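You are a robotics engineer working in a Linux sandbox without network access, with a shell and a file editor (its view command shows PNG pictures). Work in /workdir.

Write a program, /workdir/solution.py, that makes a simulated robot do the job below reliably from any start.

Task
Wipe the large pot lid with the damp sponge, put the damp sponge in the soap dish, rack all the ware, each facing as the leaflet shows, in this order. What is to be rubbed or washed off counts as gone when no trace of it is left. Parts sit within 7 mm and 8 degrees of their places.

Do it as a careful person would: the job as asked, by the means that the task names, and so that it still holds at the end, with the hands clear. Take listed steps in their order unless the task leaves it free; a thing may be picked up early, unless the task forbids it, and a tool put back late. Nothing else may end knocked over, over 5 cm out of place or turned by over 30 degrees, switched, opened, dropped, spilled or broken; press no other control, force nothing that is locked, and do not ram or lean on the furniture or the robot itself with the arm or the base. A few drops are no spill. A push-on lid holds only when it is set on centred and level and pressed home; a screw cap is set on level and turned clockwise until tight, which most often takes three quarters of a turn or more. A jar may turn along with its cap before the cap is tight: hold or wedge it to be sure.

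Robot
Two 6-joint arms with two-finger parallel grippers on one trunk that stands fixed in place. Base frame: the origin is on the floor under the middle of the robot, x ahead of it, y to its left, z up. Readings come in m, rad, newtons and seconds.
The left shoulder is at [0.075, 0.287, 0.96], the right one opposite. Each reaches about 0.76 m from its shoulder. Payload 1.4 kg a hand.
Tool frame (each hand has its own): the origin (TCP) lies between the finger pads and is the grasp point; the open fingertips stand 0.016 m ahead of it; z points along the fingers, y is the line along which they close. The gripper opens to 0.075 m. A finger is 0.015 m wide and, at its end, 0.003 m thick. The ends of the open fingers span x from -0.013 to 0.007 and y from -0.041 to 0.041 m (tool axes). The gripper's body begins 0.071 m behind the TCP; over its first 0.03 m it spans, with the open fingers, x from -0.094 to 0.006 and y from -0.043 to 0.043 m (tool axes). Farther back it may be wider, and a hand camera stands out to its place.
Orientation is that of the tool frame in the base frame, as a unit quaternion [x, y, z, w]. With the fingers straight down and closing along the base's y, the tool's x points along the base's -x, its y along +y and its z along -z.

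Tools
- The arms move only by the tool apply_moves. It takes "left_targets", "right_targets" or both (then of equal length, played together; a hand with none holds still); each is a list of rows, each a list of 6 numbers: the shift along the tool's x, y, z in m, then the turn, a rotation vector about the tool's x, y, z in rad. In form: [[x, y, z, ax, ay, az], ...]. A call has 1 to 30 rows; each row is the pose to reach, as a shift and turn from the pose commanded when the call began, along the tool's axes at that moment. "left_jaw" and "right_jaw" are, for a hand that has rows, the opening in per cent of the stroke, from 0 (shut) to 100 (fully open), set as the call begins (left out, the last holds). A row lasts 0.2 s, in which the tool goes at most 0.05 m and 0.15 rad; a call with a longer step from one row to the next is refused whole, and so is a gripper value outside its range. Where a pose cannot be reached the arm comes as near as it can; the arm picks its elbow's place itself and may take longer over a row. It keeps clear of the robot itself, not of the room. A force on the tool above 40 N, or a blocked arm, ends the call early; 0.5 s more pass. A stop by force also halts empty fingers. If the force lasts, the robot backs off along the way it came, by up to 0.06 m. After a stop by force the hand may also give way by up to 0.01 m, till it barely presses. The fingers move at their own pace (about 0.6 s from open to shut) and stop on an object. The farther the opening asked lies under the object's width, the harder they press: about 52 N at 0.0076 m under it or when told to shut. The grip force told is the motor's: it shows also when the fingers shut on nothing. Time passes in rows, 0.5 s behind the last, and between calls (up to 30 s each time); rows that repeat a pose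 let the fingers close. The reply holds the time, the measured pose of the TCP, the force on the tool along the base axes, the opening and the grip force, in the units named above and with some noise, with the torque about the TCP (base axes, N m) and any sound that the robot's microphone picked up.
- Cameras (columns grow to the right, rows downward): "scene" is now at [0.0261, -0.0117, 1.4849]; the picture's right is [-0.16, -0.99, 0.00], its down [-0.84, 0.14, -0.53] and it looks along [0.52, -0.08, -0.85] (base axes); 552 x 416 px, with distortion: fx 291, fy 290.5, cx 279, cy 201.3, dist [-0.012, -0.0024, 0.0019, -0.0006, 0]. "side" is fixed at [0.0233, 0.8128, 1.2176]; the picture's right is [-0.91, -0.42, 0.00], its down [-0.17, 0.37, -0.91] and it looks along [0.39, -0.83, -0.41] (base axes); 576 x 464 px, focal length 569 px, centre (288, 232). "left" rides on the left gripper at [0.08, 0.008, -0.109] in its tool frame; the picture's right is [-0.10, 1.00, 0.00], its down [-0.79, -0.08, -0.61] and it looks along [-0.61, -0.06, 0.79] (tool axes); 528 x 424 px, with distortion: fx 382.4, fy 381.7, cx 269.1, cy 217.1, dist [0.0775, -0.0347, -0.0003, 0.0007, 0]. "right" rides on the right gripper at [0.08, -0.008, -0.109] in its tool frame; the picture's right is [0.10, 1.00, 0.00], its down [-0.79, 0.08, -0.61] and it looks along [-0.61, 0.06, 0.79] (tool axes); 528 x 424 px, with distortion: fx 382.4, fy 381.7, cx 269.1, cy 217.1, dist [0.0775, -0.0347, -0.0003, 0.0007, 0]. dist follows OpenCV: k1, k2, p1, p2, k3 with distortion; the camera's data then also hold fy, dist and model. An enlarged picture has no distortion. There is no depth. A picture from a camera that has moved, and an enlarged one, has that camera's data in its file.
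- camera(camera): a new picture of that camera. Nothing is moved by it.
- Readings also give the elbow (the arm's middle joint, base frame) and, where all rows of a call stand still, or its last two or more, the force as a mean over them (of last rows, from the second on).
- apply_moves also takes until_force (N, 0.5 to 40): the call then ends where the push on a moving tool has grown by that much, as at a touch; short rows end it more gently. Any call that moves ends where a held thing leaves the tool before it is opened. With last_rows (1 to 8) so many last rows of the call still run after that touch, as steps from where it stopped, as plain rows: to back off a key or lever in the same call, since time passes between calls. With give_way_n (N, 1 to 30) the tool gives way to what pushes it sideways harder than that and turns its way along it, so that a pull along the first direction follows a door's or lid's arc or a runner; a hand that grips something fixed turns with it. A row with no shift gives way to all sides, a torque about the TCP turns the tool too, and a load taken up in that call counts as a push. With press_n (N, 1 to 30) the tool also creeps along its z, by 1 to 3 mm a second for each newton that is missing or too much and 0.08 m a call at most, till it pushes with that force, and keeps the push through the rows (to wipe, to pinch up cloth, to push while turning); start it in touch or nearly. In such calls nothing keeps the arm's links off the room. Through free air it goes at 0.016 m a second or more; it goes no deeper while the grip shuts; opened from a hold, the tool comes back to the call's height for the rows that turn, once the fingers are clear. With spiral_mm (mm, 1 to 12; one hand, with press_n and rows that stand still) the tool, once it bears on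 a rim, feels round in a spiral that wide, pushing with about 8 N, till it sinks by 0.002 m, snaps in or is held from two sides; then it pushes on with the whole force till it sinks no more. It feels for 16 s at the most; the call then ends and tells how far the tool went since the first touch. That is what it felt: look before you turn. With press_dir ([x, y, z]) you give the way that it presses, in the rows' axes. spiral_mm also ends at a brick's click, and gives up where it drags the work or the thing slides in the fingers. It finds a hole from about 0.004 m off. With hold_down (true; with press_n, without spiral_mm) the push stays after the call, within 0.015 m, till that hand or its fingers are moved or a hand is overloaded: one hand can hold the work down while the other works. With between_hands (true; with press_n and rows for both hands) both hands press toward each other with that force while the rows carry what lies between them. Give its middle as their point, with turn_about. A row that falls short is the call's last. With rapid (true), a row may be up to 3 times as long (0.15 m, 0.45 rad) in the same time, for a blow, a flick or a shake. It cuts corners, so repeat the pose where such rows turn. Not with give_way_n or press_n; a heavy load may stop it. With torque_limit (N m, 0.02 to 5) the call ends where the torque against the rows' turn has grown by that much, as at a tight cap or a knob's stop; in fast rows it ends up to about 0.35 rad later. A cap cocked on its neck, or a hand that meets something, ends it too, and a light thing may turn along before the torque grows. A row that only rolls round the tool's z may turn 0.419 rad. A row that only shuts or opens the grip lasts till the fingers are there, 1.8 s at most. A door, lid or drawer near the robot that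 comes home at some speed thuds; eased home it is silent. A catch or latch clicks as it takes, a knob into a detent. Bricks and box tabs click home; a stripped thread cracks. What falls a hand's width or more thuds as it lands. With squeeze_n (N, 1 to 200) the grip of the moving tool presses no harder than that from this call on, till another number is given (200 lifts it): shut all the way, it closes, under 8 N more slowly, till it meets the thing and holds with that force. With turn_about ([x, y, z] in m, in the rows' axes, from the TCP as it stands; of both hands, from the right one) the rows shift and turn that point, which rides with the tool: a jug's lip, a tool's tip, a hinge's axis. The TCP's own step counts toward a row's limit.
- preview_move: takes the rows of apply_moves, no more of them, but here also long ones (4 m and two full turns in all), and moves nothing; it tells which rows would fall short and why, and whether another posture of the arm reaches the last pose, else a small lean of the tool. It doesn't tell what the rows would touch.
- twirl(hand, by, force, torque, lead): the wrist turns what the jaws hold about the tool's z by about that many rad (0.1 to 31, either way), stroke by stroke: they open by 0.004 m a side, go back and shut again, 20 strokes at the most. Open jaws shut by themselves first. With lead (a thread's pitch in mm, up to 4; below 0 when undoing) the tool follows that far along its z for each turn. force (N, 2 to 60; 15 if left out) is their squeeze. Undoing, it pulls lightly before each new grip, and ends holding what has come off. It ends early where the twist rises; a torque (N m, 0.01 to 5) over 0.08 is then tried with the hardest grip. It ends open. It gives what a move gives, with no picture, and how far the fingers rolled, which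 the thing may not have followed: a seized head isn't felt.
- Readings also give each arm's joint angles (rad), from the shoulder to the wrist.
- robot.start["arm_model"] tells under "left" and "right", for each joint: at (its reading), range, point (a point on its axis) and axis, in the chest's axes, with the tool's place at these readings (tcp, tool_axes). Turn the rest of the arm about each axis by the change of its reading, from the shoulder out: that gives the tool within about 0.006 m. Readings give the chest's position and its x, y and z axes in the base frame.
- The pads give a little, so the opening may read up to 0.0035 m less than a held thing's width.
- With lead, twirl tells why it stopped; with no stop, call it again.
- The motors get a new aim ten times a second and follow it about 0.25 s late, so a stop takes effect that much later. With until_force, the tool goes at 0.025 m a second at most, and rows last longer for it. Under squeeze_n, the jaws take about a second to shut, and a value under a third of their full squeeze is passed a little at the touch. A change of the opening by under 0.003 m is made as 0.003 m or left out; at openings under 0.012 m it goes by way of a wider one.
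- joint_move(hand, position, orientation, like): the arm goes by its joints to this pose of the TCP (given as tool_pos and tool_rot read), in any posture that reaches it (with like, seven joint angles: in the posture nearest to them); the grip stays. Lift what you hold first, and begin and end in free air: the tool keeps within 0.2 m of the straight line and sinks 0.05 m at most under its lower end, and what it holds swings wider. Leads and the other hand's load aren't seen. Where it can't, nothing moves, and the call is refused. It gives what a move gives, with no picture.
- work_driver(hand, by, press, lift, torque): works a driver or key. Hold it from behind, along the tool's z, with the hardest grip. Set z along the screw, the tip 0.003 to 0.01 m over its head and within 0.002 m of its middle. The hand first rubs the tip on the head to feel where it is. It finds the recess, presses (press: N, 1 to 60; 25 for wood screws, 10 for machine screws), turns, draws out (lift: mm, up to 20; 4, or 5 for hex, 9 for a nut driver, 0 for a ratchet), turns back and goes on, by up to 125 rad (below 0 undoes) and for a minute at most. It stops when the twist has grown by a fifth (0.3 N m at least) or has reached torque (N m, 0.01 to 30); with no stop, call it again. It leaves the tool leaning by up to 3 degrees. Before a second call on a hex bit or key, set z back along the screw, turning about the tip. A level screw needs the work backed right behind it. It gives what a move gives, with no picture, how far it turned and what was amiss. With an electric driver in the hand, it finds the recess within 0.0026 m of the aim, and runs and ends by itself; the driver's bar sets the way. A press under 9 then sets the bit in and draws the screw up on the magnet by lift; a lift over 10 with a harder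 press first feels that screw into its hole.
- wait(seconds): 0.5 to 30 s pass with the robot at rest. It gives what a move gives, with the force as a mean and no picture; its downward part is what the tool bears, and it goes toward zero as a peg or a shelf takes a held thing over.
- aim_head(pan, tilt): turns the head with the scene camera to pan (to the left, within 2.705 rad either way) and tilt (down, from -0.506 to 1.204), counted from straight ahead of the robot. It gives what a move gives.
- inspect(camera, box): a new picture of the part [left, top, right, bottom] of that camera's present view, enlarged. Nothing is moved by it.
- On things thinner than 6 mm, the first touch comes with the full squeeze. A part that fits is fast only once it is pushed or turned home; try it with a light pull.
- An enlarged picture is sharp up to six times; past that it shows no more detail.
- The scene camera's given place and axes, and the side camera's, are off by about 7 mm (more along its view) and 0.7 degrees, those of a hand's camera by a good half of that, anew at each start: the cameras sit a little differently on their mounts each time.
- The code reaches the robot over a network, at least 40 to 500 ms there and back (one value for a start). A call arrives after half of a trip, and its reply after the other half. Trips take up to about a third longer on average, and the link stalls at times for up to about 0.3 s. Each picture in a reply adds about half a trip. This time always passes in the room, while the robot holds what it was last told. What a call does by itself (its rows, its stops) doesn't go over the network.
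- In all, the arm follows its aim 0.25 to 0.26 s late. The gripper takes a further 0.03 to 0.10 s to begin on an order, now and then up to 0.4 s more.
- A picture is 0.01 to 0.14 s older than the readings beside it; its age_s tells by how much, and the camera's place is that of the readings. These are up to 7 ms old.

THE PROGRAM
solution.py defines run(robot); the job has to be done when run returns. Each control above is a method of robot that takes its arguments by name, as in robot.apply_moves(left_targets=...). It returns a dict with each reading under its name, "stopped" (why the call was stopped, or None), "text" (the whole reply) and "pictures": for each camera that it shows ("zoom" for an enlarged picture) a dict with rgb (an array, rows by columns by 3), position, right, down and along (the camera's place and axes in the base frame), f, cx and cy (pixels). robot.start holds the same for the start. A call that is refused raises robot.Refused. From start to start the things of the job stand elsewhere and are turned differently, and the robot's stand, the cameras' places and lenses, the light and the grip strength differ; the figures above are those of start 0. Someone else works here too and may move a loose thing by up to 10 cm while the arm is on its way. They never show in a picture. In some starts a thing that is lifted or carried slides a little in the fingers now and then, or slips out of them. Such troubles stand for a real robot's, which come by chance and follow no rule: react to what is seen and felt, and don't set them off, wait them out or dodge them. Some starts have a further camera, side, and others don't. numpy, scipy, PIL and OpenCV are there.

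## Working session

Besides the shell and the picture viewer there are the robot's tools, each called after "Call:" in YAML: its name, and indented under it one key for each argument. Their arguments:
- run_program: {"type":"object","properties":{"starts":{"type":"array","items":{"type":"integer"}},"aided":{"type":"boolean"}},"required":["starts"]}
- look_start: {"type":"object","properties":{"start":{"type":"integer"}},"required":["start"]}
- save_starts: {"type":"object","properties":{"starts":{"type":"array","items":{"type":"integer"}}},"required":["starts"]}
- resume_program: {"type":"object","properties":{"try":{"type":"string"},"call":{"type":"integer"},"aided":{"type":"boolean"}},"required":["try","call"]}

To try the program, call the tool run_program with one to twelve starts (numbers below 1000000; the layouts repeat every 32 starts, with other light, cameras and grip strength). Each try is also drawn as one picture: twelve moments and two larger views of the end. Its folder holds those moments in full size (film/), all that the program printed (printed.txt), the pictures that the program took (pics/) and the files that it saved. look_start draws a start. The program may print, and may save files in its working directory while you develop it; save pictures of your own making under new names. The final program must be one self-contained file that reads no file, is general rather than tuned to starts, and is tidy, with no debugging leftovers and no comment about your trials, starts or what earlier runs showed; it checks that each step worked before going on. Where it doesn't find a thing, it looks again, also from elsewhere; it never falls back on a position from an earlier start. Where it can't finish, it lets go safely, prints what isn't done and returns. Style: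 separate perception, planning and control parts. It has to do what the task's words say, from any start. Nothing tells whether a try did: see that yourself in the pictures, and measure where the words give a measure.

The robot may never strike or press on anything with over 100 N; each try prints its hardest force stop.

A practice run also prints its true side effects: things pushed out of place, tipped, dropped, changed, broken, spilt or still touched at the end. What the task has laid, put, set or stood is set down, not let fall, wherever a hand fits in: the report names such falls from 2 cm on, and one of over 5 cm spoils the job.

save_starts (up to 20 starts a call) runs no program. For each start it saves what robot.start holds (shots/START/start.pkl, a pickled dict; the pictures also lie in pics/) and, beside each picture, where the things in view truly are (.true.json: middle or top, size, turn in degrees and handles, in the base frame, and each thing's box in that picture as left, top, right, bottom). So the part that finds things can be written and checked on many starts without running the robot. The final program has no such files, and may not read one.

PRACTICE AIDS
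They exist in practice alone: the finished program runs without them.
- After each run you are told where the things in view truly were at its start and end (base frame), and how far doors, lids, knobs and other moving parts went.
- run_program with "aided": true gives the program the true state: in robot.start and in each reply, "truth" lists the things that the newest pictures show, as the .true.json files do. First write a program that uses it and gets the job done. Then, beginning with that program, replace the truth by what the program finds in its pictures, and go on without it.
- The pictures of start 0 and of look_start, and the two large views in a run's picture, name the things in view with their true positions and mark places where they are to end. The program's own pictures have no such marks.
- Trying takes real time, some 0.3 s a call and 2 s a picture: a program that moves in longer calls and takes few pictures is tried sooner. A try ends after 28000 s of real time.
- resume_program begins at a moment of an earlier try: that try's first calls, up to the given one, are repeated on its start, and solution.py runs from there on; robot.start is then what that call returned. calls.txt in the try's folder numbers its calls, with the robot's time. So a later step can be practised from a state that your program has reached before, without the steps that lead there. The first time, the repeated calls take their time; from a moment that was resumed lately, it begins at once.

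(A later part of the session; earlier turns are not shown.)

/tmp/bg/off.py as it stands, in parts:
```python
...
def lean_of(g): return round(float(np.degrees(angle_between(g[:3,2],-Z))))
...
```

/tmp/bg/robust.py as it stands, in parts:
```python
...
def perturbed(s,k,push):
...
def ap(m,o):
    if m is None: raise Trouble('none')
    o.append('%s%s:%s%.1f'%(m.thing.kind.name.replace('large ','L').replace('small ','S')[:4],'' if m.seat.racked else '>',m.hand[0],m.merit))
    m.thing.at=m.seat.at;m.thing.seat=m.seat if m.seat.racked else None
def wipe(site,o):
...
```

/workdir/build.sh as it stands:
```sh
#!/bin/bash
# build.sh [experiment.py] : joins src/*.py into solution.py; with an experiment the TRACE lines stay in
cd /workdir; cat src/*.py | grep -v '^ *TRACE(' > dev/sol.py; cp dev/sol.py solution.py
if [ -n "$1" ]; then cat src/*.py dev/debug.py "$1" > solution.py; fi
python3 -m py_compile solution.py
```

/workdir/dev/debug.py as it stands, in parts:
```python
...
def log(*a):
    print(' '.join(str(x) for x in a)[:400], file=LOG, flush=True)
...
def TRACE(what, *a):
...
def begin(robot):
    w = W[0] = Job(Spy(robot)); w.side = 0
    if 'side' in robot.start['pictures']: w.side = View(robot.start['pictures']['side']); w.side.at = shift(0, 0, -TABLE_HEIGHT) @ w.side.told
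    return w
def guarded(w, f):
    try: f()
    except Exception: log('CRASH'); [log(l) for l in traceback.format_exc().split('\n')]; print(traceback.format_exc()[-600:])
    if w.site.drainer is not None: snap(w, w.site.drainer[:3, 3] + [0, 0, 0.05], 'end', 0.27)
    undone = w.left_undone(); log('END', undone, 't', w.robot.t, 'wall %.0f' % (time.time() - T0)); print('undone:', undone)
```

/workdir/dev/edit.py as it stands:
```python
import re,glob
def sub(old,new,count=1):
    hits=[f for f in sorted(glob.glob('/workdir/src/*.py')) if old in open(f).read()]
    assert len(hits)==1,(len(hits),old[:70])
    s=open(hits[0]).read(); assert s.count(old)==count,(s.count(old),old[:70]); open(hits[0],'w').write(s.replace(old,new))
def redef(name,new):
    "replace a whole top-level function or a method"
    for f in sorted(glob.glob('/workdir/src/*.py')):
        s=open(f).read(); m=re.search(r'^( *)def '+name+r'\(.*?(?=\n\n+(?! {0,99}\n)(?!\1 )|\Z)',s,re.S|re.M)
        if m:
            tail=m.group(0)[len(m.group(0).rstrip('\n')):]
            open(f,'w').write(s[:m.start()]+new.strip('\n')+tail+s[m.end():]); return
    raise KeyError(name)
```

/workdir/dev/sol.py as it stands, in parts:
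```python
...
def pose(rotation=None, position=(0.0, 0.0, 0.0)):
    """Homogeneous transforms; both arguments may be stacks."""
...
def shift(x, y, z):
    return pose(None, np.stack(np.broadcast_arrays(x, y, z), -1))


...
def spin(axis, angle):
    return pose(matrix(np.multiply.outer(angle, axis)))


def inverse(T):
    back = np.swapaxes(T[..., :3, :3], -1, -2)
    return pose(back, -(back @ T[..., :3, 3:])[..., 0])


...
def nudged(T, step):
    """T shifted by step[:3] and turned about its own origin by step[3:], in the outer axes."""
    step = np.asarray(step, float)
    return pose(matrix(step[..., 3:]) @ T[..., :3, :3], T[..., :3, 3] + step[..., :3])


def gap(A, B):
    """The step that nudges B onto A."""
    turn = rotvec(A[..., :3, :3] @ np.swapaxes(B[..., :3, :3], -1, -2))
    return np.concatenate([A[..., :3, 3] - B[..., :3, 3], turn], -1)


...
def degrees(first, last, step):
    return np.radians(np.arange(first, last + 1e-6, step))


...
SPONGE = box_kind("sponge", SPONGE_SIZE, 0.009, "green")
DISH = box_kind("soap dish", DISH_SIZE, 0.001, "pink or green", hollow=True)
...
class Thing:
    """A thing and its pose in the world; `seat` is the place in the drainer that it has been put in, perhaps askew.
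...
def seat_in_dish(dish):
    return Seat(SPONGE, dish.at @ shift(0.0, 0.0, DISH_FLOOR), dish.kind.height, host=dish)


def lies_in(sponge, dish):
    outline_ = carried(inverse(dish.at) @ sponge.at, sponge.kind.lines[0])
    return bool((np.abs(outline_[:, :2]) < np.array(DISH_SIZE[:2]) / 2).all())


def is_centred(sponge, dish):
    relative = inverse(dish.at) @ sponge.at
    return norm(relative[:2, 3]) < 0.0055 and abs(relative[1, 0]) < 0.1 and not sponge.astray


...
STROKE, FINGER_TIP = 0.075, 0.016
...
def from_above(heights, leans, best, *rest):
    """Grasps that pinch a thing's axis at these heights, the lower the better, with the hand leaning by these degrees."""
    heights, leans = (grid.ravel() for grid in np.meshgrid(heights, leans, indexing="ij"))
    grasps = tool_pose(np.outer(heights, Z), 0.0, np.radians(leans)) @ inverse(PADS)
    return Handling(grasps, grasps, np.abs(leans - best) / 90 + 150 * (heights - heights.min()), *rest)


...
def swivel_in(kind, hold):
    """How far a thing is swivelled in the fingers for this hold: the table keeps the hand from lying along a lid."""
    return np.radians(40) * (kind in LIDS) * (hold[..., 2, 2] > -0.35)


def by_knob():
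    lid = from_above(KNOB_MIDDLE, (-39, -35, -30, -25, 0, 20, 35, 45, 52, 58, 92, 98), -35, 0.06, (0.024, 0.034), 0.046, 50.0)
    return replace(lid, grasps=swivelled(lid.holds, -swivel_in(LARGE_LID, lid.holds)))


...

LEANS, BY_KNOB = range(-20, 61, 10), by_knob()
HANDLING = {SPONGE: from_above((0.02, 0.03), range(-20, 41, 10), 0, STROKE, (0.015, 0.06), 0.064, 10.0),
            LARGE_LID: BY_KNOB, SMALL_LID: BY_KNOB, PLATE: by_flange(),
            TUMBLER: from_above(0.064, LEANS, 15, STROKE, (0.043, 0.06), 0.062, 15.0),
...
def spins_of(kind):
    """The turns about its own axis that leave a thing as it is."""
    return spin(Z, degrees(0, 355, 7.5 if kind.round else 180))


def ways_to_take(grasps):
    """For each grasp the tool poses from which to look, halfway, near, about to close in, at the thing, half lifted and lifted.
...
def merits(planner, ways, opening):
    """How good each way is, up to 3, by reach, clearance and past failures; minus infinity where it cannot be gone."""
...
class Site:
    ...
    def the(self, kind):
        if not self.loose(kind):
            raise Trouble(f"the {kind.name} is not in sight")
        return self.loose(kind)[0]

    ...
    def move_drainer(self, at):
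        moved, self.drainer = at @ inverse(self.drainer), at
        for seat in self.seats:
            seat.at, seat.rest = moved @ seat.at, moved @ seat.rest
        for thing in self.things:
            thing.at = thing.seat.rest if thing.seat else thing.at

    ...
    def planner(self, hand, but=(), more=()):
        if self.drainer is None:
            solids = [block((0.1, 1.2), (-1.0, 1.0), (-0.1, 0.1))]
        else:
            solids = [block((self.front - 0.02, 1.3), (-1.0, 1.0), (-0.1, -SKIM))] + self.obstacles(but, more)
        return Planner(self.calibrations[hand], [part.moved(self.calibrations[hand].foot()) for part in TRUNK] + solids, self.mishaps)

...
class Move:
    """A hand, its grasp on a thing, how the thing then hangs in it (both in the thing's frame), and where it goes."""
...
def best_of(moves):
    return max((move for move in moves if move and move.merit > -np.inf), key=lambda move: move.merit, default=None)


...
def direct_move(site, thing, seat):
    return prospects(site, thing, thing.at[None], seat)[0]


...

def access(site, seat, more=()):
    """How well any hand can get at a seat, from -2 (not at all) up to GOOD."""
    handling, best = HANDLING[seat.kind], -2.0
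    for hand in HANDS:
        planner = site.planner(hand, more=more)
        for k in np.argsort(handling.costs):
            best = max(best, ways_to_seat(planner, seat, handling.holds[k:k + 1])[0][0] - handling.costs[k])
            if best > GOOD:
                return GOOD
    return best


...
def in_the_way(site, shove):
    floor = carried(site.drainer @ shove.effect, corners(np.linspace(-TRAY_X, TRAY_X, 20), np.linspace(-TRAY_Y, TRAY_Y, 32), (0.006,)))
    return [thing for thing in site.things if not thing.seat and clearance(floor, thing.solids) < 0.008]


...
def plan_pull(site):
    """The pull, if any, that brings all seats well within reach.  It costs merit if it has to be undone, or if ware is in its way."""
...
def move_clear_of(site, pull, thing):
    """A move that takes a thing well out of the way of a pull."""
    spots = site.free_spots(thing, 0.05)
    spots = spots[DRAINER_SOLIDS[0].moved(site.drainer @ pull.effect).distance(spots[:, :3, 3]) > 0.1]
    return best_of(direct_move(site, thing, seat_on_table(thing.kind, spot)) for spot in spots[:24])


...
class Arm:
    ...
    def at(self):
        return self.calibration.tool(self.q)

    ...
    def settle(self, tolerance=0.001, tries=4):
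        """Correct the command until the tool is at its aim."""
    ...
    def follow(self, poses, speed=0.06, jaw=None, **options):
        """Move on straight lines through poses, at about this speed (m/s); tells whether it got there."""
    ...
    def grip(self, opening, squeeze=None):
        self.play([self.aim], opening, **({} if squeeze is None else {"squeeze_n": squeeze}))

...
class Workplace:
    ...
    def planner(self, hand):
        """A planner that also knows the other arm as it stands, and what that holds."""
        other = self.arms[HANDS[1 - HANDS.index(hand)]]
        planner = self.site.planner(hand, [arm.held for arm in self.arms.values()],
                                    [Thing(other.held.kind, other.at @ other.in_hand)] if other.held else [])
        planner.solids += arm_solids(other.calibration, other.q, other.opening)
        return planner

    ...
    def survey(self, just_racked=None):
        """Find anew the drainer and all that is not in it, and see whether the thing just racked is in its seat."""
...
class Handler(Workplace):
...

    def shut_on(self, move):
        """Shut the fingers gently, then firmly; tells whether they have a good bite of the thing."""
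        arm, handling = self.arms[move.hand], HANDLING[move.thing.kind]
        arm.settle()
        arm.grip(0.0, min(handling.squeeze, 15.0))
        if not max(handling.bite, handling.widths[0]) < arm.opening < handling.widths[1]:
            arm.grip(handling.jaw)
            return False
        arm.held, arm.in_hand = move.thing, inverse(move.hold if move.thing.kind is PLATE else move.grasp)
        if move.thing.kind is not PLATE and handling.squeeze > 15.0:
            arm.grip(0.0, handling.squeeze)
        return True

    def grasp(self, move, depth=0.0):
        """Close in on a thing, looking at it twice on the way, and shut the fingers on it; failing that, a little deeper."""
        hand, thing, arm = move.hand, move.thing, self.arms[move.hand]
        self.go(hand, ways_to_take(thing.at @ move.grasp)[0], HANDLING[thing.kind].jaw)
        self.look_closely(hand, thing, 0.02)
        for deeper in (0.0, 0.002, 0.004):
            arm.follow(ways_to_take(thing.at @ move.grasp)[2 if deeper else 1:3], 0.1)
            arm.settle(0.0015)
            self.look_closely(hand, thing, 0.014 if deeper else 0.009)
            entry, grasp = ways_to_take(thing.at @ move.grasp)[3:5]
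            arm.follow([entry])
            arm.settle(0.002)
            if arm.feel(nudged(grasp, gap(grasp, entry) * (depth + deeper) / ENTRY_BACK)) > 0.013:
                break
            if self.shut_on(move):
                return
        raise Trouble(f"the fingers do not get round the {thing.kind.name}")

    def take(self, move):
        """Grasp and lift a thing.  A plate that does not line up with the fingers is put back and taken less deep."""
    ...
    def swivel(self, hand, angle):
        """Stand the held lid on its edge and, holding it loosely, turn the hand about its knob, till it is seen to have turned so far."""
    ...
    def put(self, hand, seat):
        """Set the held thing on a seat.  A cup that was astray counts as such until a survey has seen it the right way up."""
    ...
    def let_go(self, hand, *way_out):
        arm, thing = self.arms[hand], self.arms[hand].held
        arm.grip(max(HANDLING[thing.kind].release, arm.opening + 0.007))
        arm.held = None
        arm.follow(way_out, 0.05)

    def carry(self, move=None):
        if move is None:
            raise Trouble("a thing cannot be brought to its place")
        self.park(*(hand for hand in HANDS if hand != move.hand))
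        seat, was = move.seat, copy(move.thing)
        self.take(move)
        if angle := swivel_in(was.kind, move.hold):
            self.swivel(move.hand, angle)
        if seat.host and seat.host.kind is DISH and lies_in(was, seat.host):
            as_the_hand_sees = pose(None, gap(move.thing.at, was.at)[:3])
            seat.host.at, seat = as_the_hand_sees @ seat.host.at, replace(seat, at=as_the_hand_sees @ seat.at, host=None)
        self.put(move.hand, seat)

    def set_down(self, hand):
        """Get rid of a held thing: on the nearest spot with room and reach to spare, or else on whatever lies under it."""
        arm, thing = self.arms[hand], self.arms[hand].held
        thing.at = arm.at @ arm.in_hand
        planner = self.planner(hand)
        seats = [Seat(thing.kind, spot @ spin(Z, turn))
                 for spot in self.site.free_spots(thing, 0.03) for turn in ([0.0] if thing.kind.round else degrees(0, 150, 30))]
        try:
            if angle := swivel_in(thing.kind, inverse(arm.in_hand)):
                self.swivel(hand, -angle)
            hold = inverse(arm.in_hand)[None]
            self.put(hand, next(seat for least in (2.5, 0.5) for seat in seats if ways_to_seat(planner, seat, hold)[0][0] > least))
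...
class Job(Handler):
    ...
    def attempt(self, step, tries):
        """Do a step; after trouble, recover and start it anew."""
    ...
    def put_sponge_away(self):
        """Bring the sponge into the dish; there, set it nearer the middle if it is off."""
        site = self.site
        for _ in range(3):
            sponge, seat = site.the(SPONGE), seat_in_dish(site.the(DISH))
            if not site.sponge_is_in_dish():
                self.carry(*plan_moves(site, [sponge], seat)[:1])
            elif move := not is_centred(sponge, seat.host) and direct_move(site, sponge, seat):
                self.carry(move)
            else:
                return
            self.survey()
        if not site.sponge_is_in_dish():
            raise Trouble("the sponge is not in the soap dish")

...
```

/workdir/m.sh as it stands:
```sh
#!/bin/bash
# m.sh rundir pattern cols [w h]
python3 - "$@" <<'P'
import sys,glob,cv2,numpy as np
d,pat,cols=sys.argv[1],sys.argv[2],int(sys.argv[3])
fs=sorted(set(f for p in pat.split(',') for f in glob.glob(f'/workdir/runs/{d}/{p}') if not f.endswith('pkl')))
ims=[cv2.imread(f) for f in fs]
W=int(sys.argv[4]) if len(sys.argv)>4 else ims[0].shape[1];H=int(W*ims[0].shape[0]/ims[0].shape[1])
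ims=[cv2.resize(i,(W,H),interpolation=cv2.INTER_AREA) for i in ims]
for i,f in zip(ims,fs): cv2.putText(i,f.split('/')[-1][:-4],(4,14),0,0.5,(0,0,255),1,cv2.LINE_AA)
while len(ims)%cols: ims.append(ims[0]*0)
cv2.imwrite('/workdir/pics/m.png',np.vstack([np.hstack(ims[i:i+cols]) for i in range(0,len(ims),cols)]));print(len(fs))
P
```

```bash
cd /workdir/dev && export OMP_NUM_THREADS=1 && cat > e.py <<'EOF'
from edit import *
sub('''    def shut_on(self, move):''','''    def shut_on(self, move, gently=15.0):''')
sub('''        arm.grip(0.0, min(handling.squeeze, 15.0))''','''        arm.grip(0.0, min(handling.squeeze, gently))''')
sub('''    def grasp(self, move, depth=0.0):''','''    def grasp(self, move, depth=0.0, gently=15.0):''')
sub('''            if self.shut_on(move):
                return
''','''            if self.shut_on(move, gently):
                return
''')
sub('''        seat, was = move.seat, copy(move.thing)
        self.take(move)
        if angle := swivel_in(was.kind, move.hold):
            self.swivel(move.hand, angle)
        if seat.host and seat.host.kind is DISH and lies_in(was, seat.host):
            as_the_hand_sees = pose(None, gap(move.thing.at, was.at)[:3])
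            seat.host.at, seat = as_the_hand_sees @ seat.host.at, replace(seat, at=as_the_hand_sees @ seat.at, host=None)
        self.put(move.hand, seat)
''','''        self.take(move)
        if angle := swivel_in(move.thing.kind, move.hold):
            self.swivel(move.hand, angle)
        self.put(move.hand, move.seat)

    def centre_in_dish(self, move):
        """Pinch the sponge lightly above the dish's rim and shift it, barely lifted, so that it stays flat if it slips."""
        TRACE("move", move)
        arm, sponge = self.arms[move.hand], move.thing
        step = min(gap(move.seat.at @ spins_of(SPONGE), sponge.at), key=norm)
        self.grasp(move, 0.003, 3.0)
        there = nudged(arm.at, step)
        for poses in (shift(0.0, 0.0, 0.006) @ np.array([arm.at, there]), [there]):
            arm.follow(poses, 0.03)
            arm.settle()
            TRACE("lifted", arm, sponge)
        sponge.at = nudged(sponge.at, step)
        self.let_go(move.hand, there @ shift(0.0, 0.0, -0.06))
''')
sub('''            elif move := not is_centred(sponge, seat.host) and direct_move(site, sponge, seat):
                self.carry(move)''','''            elif move := not is_centred(sponge, seat.host) and direct_move(site, sponge, seat):
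                self.centre_in_dish(move)''')
sub('''abs(relative[1, 0]) < 0.1 and not sponge.astray''','''abs(relative[1, 0]) < 0.1''')
EOF
python3 e.py; cat > centre.py <<'EOF'
def run(robot):
    w = begin(robot); site = w.site
    def rel(what):
        r = inverse(site.the(DISH).at) @ site.the(SPONGE).at; log('REL', what, r[:2, 3] * 1000, '%.1f' % np.degrees(np.arcsin(r[1, 0])), 'dish', site.the(DISH).at[:2, 3] * 1000)
    def part():
        w.attempt(w.get_ready, 3) and w.attempt(w.put_sponge_away, 4); rel('first')
        for x, y, a in ((0.009, 0.0, 0.0), (0.0, 0.007, 0.0), (-0.005, -0.004, 0.12)):
            seat = seat_in_dish(site.the(DISH)); move = direct_move(site, site.the(SPONGE), seat)
            seat.at = seat.at @ shift(x, y, 0.0) @ spin(Z, a)
            w.centre_in_dish(move); w.survey(); rel('off %s' % [x, y, a])
            w.attempt(w.put_sponge_away, 4); rel('back')
    guarded(w, part)
EOF
cd ..; ./build.sh dev/centre.py; cp dev/sol.py /tmp/bg/; grep BAD /tmp/bg/b0.txt dev/a0.txt | cut -c1-480
```

```text
/tmp/bg/b0.txt:18 6 BAD LEFT ['bowl', 'bowl'] W2.0@39,24/-105/30 spon>:l2.3 Llid>:l3.0 spon>:l2.2 rest spon>:l1.7 Llid>:l3.0 tumb>:r2.9 tumb>:l2.9 SHOVE94 SHOVE49 plat:r1.8 tumb:l2.7 cutl:r2.7 bowl>:r2.9 Llid:r1.5 bowl:l1.0 tumb:l2.2 tumb>:r2.9 tumb:l2.6 Slid>:l2.2 Slid:r-0.0 plat:r2.2 plat>:l2.1 plat:r2.2 SHOVE-74 SHOVE-27
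/tmp/bg/b0.txt:18 7 BAD LEFT ['plate', 'bowl'] W2.6@37,31/-105/30 Llid>:l3.0 rest spon>:l1.7 tumb>:r2.9 tumb>:r2.9 SHOVE94 SHOVE49 tumb:r2.7 bowl>:r2.9 bowl:l2.3 cutl:r2.8 bowl>:r2.9 bowl:l1.3 tumb:l2.5 tumb:l2.5 Llid:r1.5 Slid>:l2.2 Slid:r0.1 plat:r2.2 plat:r2.1 SHOVE-68 SHOVE-20
/tmp/bg/b0.txt:18 8 BAD LEFT ['plate', 'bowl'] W2.2@37,32/-105/30 Llid>:l3.0 rest spon>:l1.7 tumb>:r2.9 tumb>:r2.9 SHOVE94 SHOVE49 tumb:r2.7 cutl:r2.7 Llid:r1.5 Slid>:l2.2 Slid:r0.0 plat:r2.2 plat:r2.1 bowl>:r2.9 bowl:l1.8 bowl>:r2.9 bowl:l1.2 tumb:l2.5 tumb:l2.5 SHOVE-68 SHOVE-20
dev/a0.txt:18 0 BAD LEFT ['plate'] W2.6@36,32/-105/30 Llid>:l3.0 rest spon>:l1.7 tumb>:r2.9 tumb>:l2.9 SHOVE87 SHOVE56 tumb:l2.8 Llid:r1.3 Slid>:l2.4 Slid:r0.1 plat:r2.0 plat>:l2.1 plat:r2.2 bowl>:r1.7 bowl:l1.4 cutl:r2.8 bowl>:r2.1 bowl:l1.6 bowl>:r2.8 bowl:l1.5 tumb:r2.6 tumb:l2.2 SHOVE-68 SHOVE-21
```

Call:
run_program:
  starts: [187,147,151]

```text
start 187: the program ran to its end; ended at 539 s after 349 calls; force stops 0; side effects: none; picture: runs/063_start187/film.png
truly, at the start (base frame, m): 
truly, at the end (base frame, m): 
undone: ['wiping the large lid', 'racking a large lid', 'racking a small lid', 'racking a plate', 'racking a plate', 'racking a plate', 'racking a tumbler', 'racking a tumbler', 'racking a tumbler', 'racking a bowl', 'racking a bowl', 'racking a bowl', 'racking a cutlery cup']

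start 147: the program ran to its end; ended at 559 s after 433 calls; force stops 0; side effects: none; picture: runs/063_start147/film.png
truly, at the start (base frame, m): 
truly, at the end (base frame, m): 
undone: ['wiping the large lid', 'racking a large lid', 'racking a small lid', 'racking a plate', 'racking a plate', 'racking a plate', 'racking a tumbler', 'racking a tumbler', 'racking a tumbler', 'racking a bowl', 'racking a bowl', 'racking a bowl', 'racking a cutlery cup']

start 151: the program ran to its end; ended at 399 s after 236 calls; force stops 0; side effects: none; picture: runs/063_start151/film.png
truly, at the start (base frame, m): 
truly, at the end (base frame, m): 

    try: f()
         ~^^
  File "solution.py", line 2773, in part
    w.centre_in_dish(move); w.survey(); rel('off %s' % [x, y, a])
    ~~~~~~~~~~~~~~~~^^^^^^
  File "solution.py", line 2373, in centre_in_dish
    TRACE("move", move)
    ~~~~~^^^^^^^^^^^^^^
  File "solution.py", line 2738, in TRACE
    elif what == 'move': m = a[0]; log('MOVE', m.hand, m.thing.kind.name, m.thing.at[:3, 3] * 1000, 'to', m.seat.at[:3, 3] * 1000, 'merit %.2f' % m.merit, 'lean', lean_of(m.grasp), now)
                                               ^^^^^^
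AttributeError: 'NoneType' object has no attribute 'hand'

undone: ['wiping the large lid', 'racking a large lid', 'racking a small lid', 'racking a plate', 'racking a plate', 'racking a plate', 'racking a tumbler', 'racking a tumbler', 'racking a tumbler', 'racking a bowl', 'racking a bowl', 'racking a bowl', 'racking a cutlery cup']
```

```bash
cd /workdir && ./build.sh; for r in runs/063_*; do echo $r; grep -E "REL|TROUBLE|CRASH|NOT|MISSING|shut|lifted" $r/log.txt | sed -E 's/ sponge open ([0-9.]*) .*/ \1/' | tr '\n' ' ' | sed 's/REL/\nREL/g' | cut -c1-220; echo; done
```

```text
runs/063_start147
  shut 36.7   lifted 33.6 
REL first [1.2 0. ] 2.1 dish [303.7 -19.7]   shut 46.9   lifted 46.9   lifted 46.9 
REL off [0.009, 0.0, 0.0] [12.4 -2.4] -0.3 dish [301.3 -22.1]   shut 46.9   lifted 46.9   lifted 46.9 
REL back [ 0.6 -0.2] 1.0 dish [301.4 -22.2]   shut 46.9   lifted 46.7   lifted 46.9 
REL off [0.0, 0.007, 0.0] [-1.7  7.6] 0.4 dish [301.7 -22.2]   shut 53.4   lifted 53.4   lifted 53.4   shut 50.9   lifted 50.9   lifted 50.9   shut 53.4   lifted 53.6   lifted 53.6 
REL back [-1.9 13.4] 0.7 dish [342.3 -28.9]   shut 50.9   lifted 51.1   lifted 51.1 
REL off [-0.005, -0.004, 0.12] [  3.9 -13.9] 0.4 dish [359.5 -30.8]   shut 50.9   lifted 51.7   lifted 51.7   shut 47.3   lifted 47.3   lifted 47.3 
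REL back [0.3 0.5] -0.2 dish [365.5 -24.8] 

runs/063_start151
  shut 38.4   lifted 35.4 
REL first [-4.2  1. ] 0.8 dish [405.7  -2.4]   shut 48.6   lifted 48.6   lifted 48.6 
REL off [0.009, 0.0, 0.0] [ 7.5 -1.4] -0.0 dish [408.6  -2.4]   shut 47.4   lifted 47.4   lifted 47.4 
REL back [2.1 1.3] 0.4 dish [406.7  -3.4]   shut 48.6   lifted 48.6   lifted 48.6 
REL off [0.0, 0.007, 0.0] [0.5 9.6] 1.0 dish [406.7  -3.3]   shut 53.1   lifted 47.7   lifted 47.8   shut 53.3   lifted 53.3   lifted 53.3 
REL back [ 0.6 13. ] -0.1 dish [407.1 -17.6] CRASH 

runs/063_start187
  shut 36.9   lifted 32.4   shut 48.9   lifted 48.9   lifted 48.9 
REL first [0.9 1.2] -0.7 dish [327.3 111.1]   shut 46.8   lifted 46.8   lifted 46.8 
REL off [0.009, 0.0, 0.0] [ 7.3 -2. ] 0.9 dish [328.8 110.9]   shut 48.6   lifted 48.6   lifted 48.6 
REL back [-0.4  1.7] -0.7 dish [327.2 110.6]   shut 48.6   lifted 48.3   lifted 48.6 
REL off [0.0, 0.007, 0.0] [7.3 5.9] -0.5 dish [326.8 116.9]   shut 48.6   lifted 48.6   lifted 48.6 
REL back [-1.   3.1] 2.8 dish [324.6 114.3]   shut 50.1   lifted 46.8   lifted 46.8 
REL off [-0.005, -0.004, 0.12] [-5.3 -5.6] 6.2 dish [325.  114.3]   shut 47.7   lifted 47.7   lifted 47.7 
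REL back [0.8 0.7] 0.2 dish [324.1 115.3] 
```

```bash
cd /workdir && grep -E "MOVE|shut|REL|call" runs/063_start147/log.txt | sed -n '8,30p' | cut -c1-170; grep -E "MOVE|shut|REL|call|fit" runs/063_start151/log.txt | tail -14 | cut -c1-170; ./m.sh 063_start151 'd01[5-9]_ying*.jpg,d02*_ying*.jpg' 3 500
```

```text
  shut sponge open 46.9 F [0.7 0.  0.5] miss [ 0.1 -1.1  0.2 -5.8 -1.   1.9] [] t 225 c143 w357 p24
REL back [ 0.6 -0.2] 1.0 dish [301.4 -22.2]
MOVE right sponge [301.7 -21.6   3.5] to [294.6 -20.9   3.5] merit 0.37 lean 0 t 242 c168 w418 p27
  shut sponge open 46.9 F [0.4 0.6 1.1] miss [-0.2  0.1 -0.4 -3.4 -3.   1.6] [] t 264 c178 w442 p28
REL off [0.0, 0.007, 0.0] [-1.7  7.6] 0.4 dish [301.7 -22.2]
MOVE left sponge [293.9 -22.5   3.5] to [301.7 -22.2   3.5] merit 1.35 lean 0 t 277 c200 w488 p30
  shut sponge open 53.4 F [ 0.  -1.3 -0.7] miss [ 0.  -0.3 -1.7  1.3 -3.5 -1.9] [] t 303 c211 w532 p31
MOVE left sponge [303.5 -23.8   3.5] to [317.2 -25.2   3.5] merit 1.68 lean 0 t 318 c235 w590 p35
  shut sponge open 50.9 F [ 0.3 -0.9 -1. ] miss [-0.2 -0.4 -1.7 -3.1 -3.5  0.2] [] t 347 c247 w637 p36
MOVE left sponge [317.6 -25.7   3.5] to [331.3 -27.    3.5] merit 1.68 lean 0 t 364 c273 w720 p40
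  shut sponge open 53.4 F [ 1.1 -0.5 -0.7] miss [-2.5  2.1 -0.7 11.1  8.8 -1.3] [] t 394 c286 w764 p40
REL back [-1.9 13.4] 0.7 dish [342.3 -28.9]
MOVE right sponge [328.7 -28.1   3.5] to [345.2 -34.7   3.5] merit 1.67 lean 0 t 411 c312 w835 p44
  shut sponge open 50.9 F [0.8 0.7 1.2] miss [-0.6  1.  -1.5  2.9  0.6  2.2] [] t 440 c325 w881 p45
REL off [-0.005, -0.004, 0.12] [  3.9 -13.9] 0.4 dish [359.5 -30.8]
MOVE right sponge [345.5 -34.3   3.5] to [359.5 -30.8   3.5] merit 1.69 lean 0 t 458 c352 w970 p49
  shut sponge open 50.9 F [ 0.3 -0.1  2.1] miss [-1.9 -1.1 -0.8 -2.  11.4 -2.5] [] t 487 c364 w1015 p50
MOVE right sponge [363.6 -28.4   3.5] to [367.2 -23.7   3.5] merit 0.37 lean 0 t 505 c391 w1116 p58
  shut sponge open 47.3 F [ 1.7  1.1 -0.3] miss [-0.1 -0.5  0.6  4.  -1.1  2.6] [] t 535 c404 w1149 p59
REL back [0.3 0.5] -0.2 dish [365.5 -24.8]
   fit ying sponge 0.82 [  3.1  -0.3  -0.8   1.8 -12.9   4.3] d012
   fit ying sponge 0.91 [ 2.3  1.5 -1.1  0.7  0.2 10. ] d013
  shut sponge open 48.6 F [1.1 0.  0.9] miss [-1.7  1.6 -1.4  3.5  7.4  1.7] [] t 297 c165 w479 p26
REL off [0.0, 0.007, 0.0] [0.5 9.6] 1.0 dish [406.7  -3.3]
MOVE left sponge [407.4   6.2   3.5] to [406.7  -3.3   3.5] merit 1.41 lean 10 t 311 c180 w519 p28
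   fit ying sponge 0.84 [ -0.6   1.7   3.5   1.4 -18.2   6. ] d015
   fit ying sponge 0.80 [  1.3  -0.3  -0.3  -6.1 -16.7 -15.1] d016
  shut sponge open 53.1 F [-1.6  2.3  0.5] miss [ 0.7  0.3 -1.6  1.1 -5.4 -2.3] [] t 335 c189 w562 p29
MOVE left sponge [408.1   2.9   3.5] to [406.5  -5.1   3.5] merit 1.26 lean 10 t 351 c206 w628 p32
   fit ying sponge 0.85 [  3.5  -0.3  -0.7   0.1 -15.8   5.2] d018
  shut sponge open 53.3 F [-1.9  1.2 -0.2] miss [ 1.4  0.5 -0.4  2.3 -5.5 -3.8] [] t 376 c215 w672 p33
REL back [ 0.6 13. ] -0.1 dish [407.1 -17.6]
Traceback (most recent call last):
3
```

View /workdir/pics/m.png

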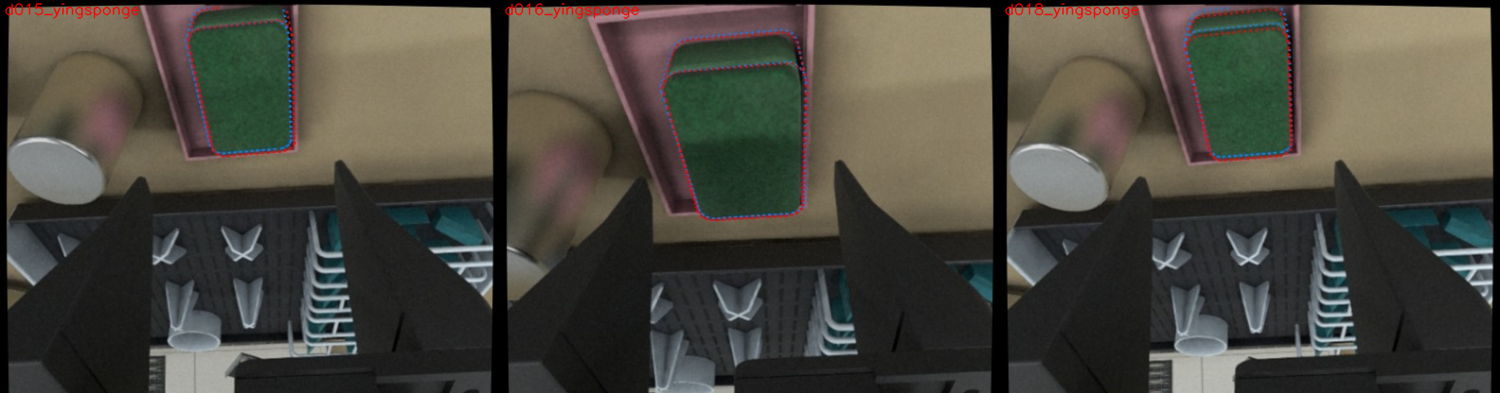

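```bash
cd /workdir/dev && export OMP_NUM_THREADS=1 && cat > e.py <<'EOF'
from edit import *
sub('''LEANS, BY_KNOB = range(-20, 61, 10), by_knob()
''','''LEANS, BY_KNOB = range(-20, 61, 10), by_knob()
ABOVE_RIM = from_above(0.028, range(-20, 21, 10), 0, STROKE, (0.015, 0.06), 0.064, 3.0)  # for the sponge in the dish
''')
sub('''def access(site, seat, more=()):''','''def move_in_dish(site, sponge, seat):
    """The move that centres the sponge in the dish, or None; the fingers stay above the rim, so as not to take the dish along."""
    return best_of(Move(merit - cost, hand, sponge, grasp, grasp, seat)
                   for hand in HANDS for grasps in spins_of(SPONGE)[:, None] @ ABOVE_RIM.grasps
                   for scores in [merits(site.planner(hand, (sponge, seat.host)), ways_to_take(sponge.at @ grasps), STROKE)]
                   for merit, cost, grasp in zip(scores, 4 * ABOVE_RIM.costs, grasps))


def access(site, seat, more=()):''')
sub('''not is_centred(sponge, seat.host) and direct_move(site, sponge, seat):''','''not is_centred(sponge, seat.host) and move_in_dish(site, sponge, seat):''')
sub('''        self.grasp(move, 0.003, 3.0)''','''        self.grasp(move, gently=ABOVE_RIM.squeeze)''')
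sub('''"""Pinch the sponge lightly above the dish's rim and shift it, barely lifted, so that it stays flat if it slips."""''','''"""Pinch the sponge lightly and shift it, barely lifted, so that it stays flat if it slips."""''')
EOF
python3 e.py; sed -i 's/move = direct_move(/move = move_in_dish(/; s/for x, y, a in (.*/for x, y, a in ((0.003, 0.009, 0.0), (-0.003, -0.006, 0.08)):/' centre.py; cd ..; ./build.sh dev/centre.py; cp dev/sol.py /tmp/bg/; cd dev; cat > t3.py <<'EOF'
from robust import *
o=[]
for s in range(32):
    site=perturbed(s,0,0).site;sp=site.the(SPONGE);seat=seat_in_dish(site.the(DISH));sp.at=seat.at@shift(0.003,0.008,0)
    m=move_in_dish(site,sp,seat);o.append('%d:%s'%(s,m and '%s%.1f/%d'%(m.hand[0],m.merit,lean_of(m.grasp))))
print(*o)
EOF
python3 t3.py
cat > /tmp/bg/t18.py <<'EOF'
from robust import *
for k in range(12):
    w=perturbed(18,k,0);site=w.site;o=[]
    wipe(site,o)
    for _ in range(10):
        d=plan_pull(site)
        if not d: break
        if ware:=in_the_way(site,d): ap(move_clear_of(site,d,ware[0]),o)
        else: o.append('S%d,%d'%(1000*d.slide,1000*d.y));site.move_drainer(site.drainer@replace(d,slide=np.clip(d.slide,-.045,.045)).effect)
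    after=copy(site);after.things=[];filled=[Thing(s.kind,s.rest,s) for s in site.seats]
    print(k,[x for x in o if x[0]=='S'],(1000*gap(site.drainer,site.home)).round()[[0,1,5]],np.array([access(after,t.seat,filled[:min(j,5)]) for j,t in enumerate(filled)]),flush=True)
EOF
cd /tmp/bg; (nohup nice python3 t18.py > t18.txt 2>&1 &)
```

```text
0:r3.0/0 1:l2.5/10 2:r2.6/10 3:l2.6/0 4:r3.0/0 5:r3.0/0 6:l2.6/10 7:r2.9/0 8:r3.0/0 9:r3.0/0 10:r3.0/0 11:l2.6/10 12:l2.8/0 13:r2.7/0 14:r3.0/0 15:r2.4/10 16:r2.5/10 17:r2.7/0 18:l2.7/0 19:r3.0/0 20:r2.6/10 21:r2.4/10 22:r3.0/0 23:l1.3/0 24:l2.2/0 25:l2.6/10 26:r2.6/0 27:l2.6/10 28:r3.0/0 29:r2.6/10 30:l2.6/0 31:r2.7/0
```

Call:
run_program:
  starts: [147,151]

```text
start 147: the program ran to its end; ended at 323 s after 243 calls; force stops 0; side effects: none; picture: runs/064_start147/film.png
truly, at the start (base frame, m): 
truly, at the end (base frame, m): 
undone: ['wiping the large lid', 'racking a large lid', 'racking a small lid', 'racking a plate', 'racking a plate', 'racking a plate', 'racking a tumbler', 'racking a tumbler', 'racking a tumbler', 'racking a bowl', 'racking a bowl', 'racking a bowl', 'racking a cutlery cup']

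start 151: the program ran to its end; ended at 353 s after 211 calls; force stops 0; side effects: none; picture: runs/064_start151/film.png
truly, at the start (base frame, m): 
truly, at the end (base frame, m): 
undone: ['wiping the large lid', 'racking a large lid', 'racking a small lid', 'racking a plate', 'racking a plate', 'racking a plate', 'racking a tumbler', 'racking a tumbler', 'racking a tumbler', 'racking a bowl', 'racking a bowl', 'racking a bowl', 'racking a cutlery cup']
```

```bash
cd /workdir && ./build.sh; for r in runs/064_*; do echo $r; grep -E "REL|TROUBLE|CRASH|NOT|MISSING|shut|lifted" $r/log.txt | sed -E 's/ sponge open ([0-9.]*) .*/ \1/' | tr '\n' ' ' | sed 's/REL/\nREL/g' | cut -c1-220; echo; done; cat /tmp/bg/t18.txt; grep -H "PULL\|^END" runs/05[23]_start{178,210,242}/log.txt | cut -c6-150
```

```text
runs/064_start147
  shut 37.8   lifted 34.8 
REL first [ 2.9 -1.9] 2.5 dish [302.1 -19.9]   shut 47.9   lifted 47.9   lifted 47.9 
REL off [0.003, 0.009, 0.0] [5.7 9.3] 0.2 dish [301.9 -20.2]   shut 47.7   lifted 47.7   lifted 47.7 
REL back [-1.2  1.1] 0.5 dish [301.7 -20. ]   shut 47.5   lifted 47.5   lifted 47.5 
REL off [-0.003, -0.006, 0.08] [-2.5 -6. ] 3.8 dish [302.1 -19.8]   shut 50.0   lifted 46.5   lifted 46.5 
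REL back [-0.9  1.1] 1.1 dish [301.8 -20. ] 

runs/064_start151
  shut 38.6   lifted 35.5   shut 47.4   lifted 47.4   lifted 47.4 
REL first [-0.3  2.4] 0.7 dish [405.6  -2.4]   shut 48.6   lifted 48.5   lifted 48.6 
REL off [0.003, 0.009, 0.0] [ 4.1 11.9] 0.5 dish [404.7  -3.3]   shut 48.6   lifted 48.6   lifted 48.6 
REL back [ 4.2 -0.9] -0.1 dish [400.5   0.1]   shut 49.9   lifted 46.6   lifted 46.6 
REL off [-0.003, -0.006, 0.08] [-2.3 -5. ] 5.1 dish [399.9  -0.5] 
REL back [-2.3 -5. ] 5.1 dish [399.9  -0.5] 

0 ['S86,168', 'S55,75'] [ -89.    8. -338.] [ 1.59 -0.19  1.7   1.7  -2.    1.7   1.7   1.7   1.59  1.7   1.18  1.7 ]
1 ['S100,120', 'S56,120', 'S11,168'] [-101.    7. -392.] [1.59 0.2  1.7  1.7  1.7  1.7  1.7  1.7  1.49 1.7  1.07 1.7 ]
2 ['S86,168', 'S48,120'] [ -89.    9. -400.] [1.59 0.06 1.7  1.7  1.7  1.7  1.7  1.7  1.59 1.7  1.07 1.7 ]
3 ['S86,168', 'S48,120'] [ -89.    9. -400.] [1.59 0.26 1.7  1.7  1.7  1.7  1.7  1.7  1.59 1.7  1.07 1.7 ]
4 ['S86,168', 'S48,120'] [ -89.    9. -400.] [ 1.59 -0.12  1.7   1.7   1.7   1.7   1.7   1.7   1.37  1.7   1.07  1.7 ]
5 ['S100,120', 'S55,120', 'S11,75'] [-101.    7. -360.] [1.59 0.12 1.7  1.7  1.7  1.7  1.7  1.7  1.59 1.7  1.18 1.7 ]
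6 ['S93,120', 'S49,168'] [ -89.    6. -400.] [ 1.48 -0.37  1.7   1.7   1.7   1.7   1.7   1.7  -2.   -2.    0.67  1.7 ]
7 ['S93,120', 'S49,120'] [ -90.    5. -333.] [ 1.59 -0.19  1.7   1.7  -2.    1.7   1.7   1.7  -2.    1.7   1.07  1.7 ]
8 ['S93,120', 'S48,120'] [ -90.    5. -333.] [ 1.59 -0.19  1.7   1.7  -2.    1.7   1.7   1.7  -2.    1.57  0.95  1.7 ]
9 ['S93,120', 'S49,120'] [ -90.    5. -333.] [ 1.48 -0.49  1.7   1.7  -2.    1.7   1.7   1.7  -2.    1.7   1.07  1.7 ]
10 ['S93,120', 'S48,168'] [ -89.    6. -400.] [1.59 0.12 1.7  1.7  1.7  1.7  1.7  1.7  1.09 1.7  1.07 1.7 ]
11 ['S93,120', 'S49,168'] [ -89.    6. -400.] [1.59 0.11 1.7  1.7  1.7  1.7  1.7  1.7  0.8  1.7  1.07 1.7 ]
052_start178/log.txt:PULL Shove(y=0.17, slide=np.float64(0.08695049007284932)) t 735 c452 w2464 p72
052_start178/log.txt:PULL Shove(y=0.17, slide=np.float64(0.0732474146867957)) t 794 c491 w2545 p87
052_start178/log.txt:PULL Shove(y=0.11, slide=np.float64(0.0575619119836)) t 856 c529 w2635 p102
052_start178/log.txt:PULL Shove(y=0.17, slide=np.float64(0.020353914261937632)) t 927 c578 w2738 p114
052_start178/log.txt:PULL Shove(y=np.float64(0.19), slide=np.float64(-0.07576542896826576)) t 2296 c1526 w4429 p288
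052_start178/log.txt:PULL Shove(y=np.float64(0.19), slide=np.float64(-0.028437715663191143)) t 2360 c1575 w4614 p295
052_start178/log.txt:END [] t 2411.5 wall 4757
053_start210/log.txt:PULL Shove(y=0.17, slide=np.float64(0.08695029211713043)) t 699 c402 w2128 p57
053_start210/log.txt:PULL Shove(y=0.11, slide=np.float64(0.0793904455892277)) t 761 c441 w2217 p72
053_start210/log.txt:PULL Shove(y=0.11, slide=np.float64(0.05677725776506899)) t 827 c479 w2293 p83
053_start210/log.txt:PULL Shove(y=0.17, slide=np.float64(0.018614383316239554)) t 902 c529 w2382 p93
053_start210/log.txt:PULL Shove(y=0.065, slide=np.float64(0.027351941611655814)) t 963 c569 w2446 p98
053_start210/log.txt:PULL Shove(y=np.float64(0.19), slide=np.float64(-0.08073052697549146)) t 2082 c1298 w3746 p202
053_start210/log.txt:PULL Shove(y=np.float64(0.19), slide=np.float64(-0.03192290108265553)) t 2144 c1345 w3923 p208
053_start210/log.txt:END ['racking a small lid'] t 2208.1 wall 4064grep: runs/05[23]_start242/log.txt: No such file or directory
```

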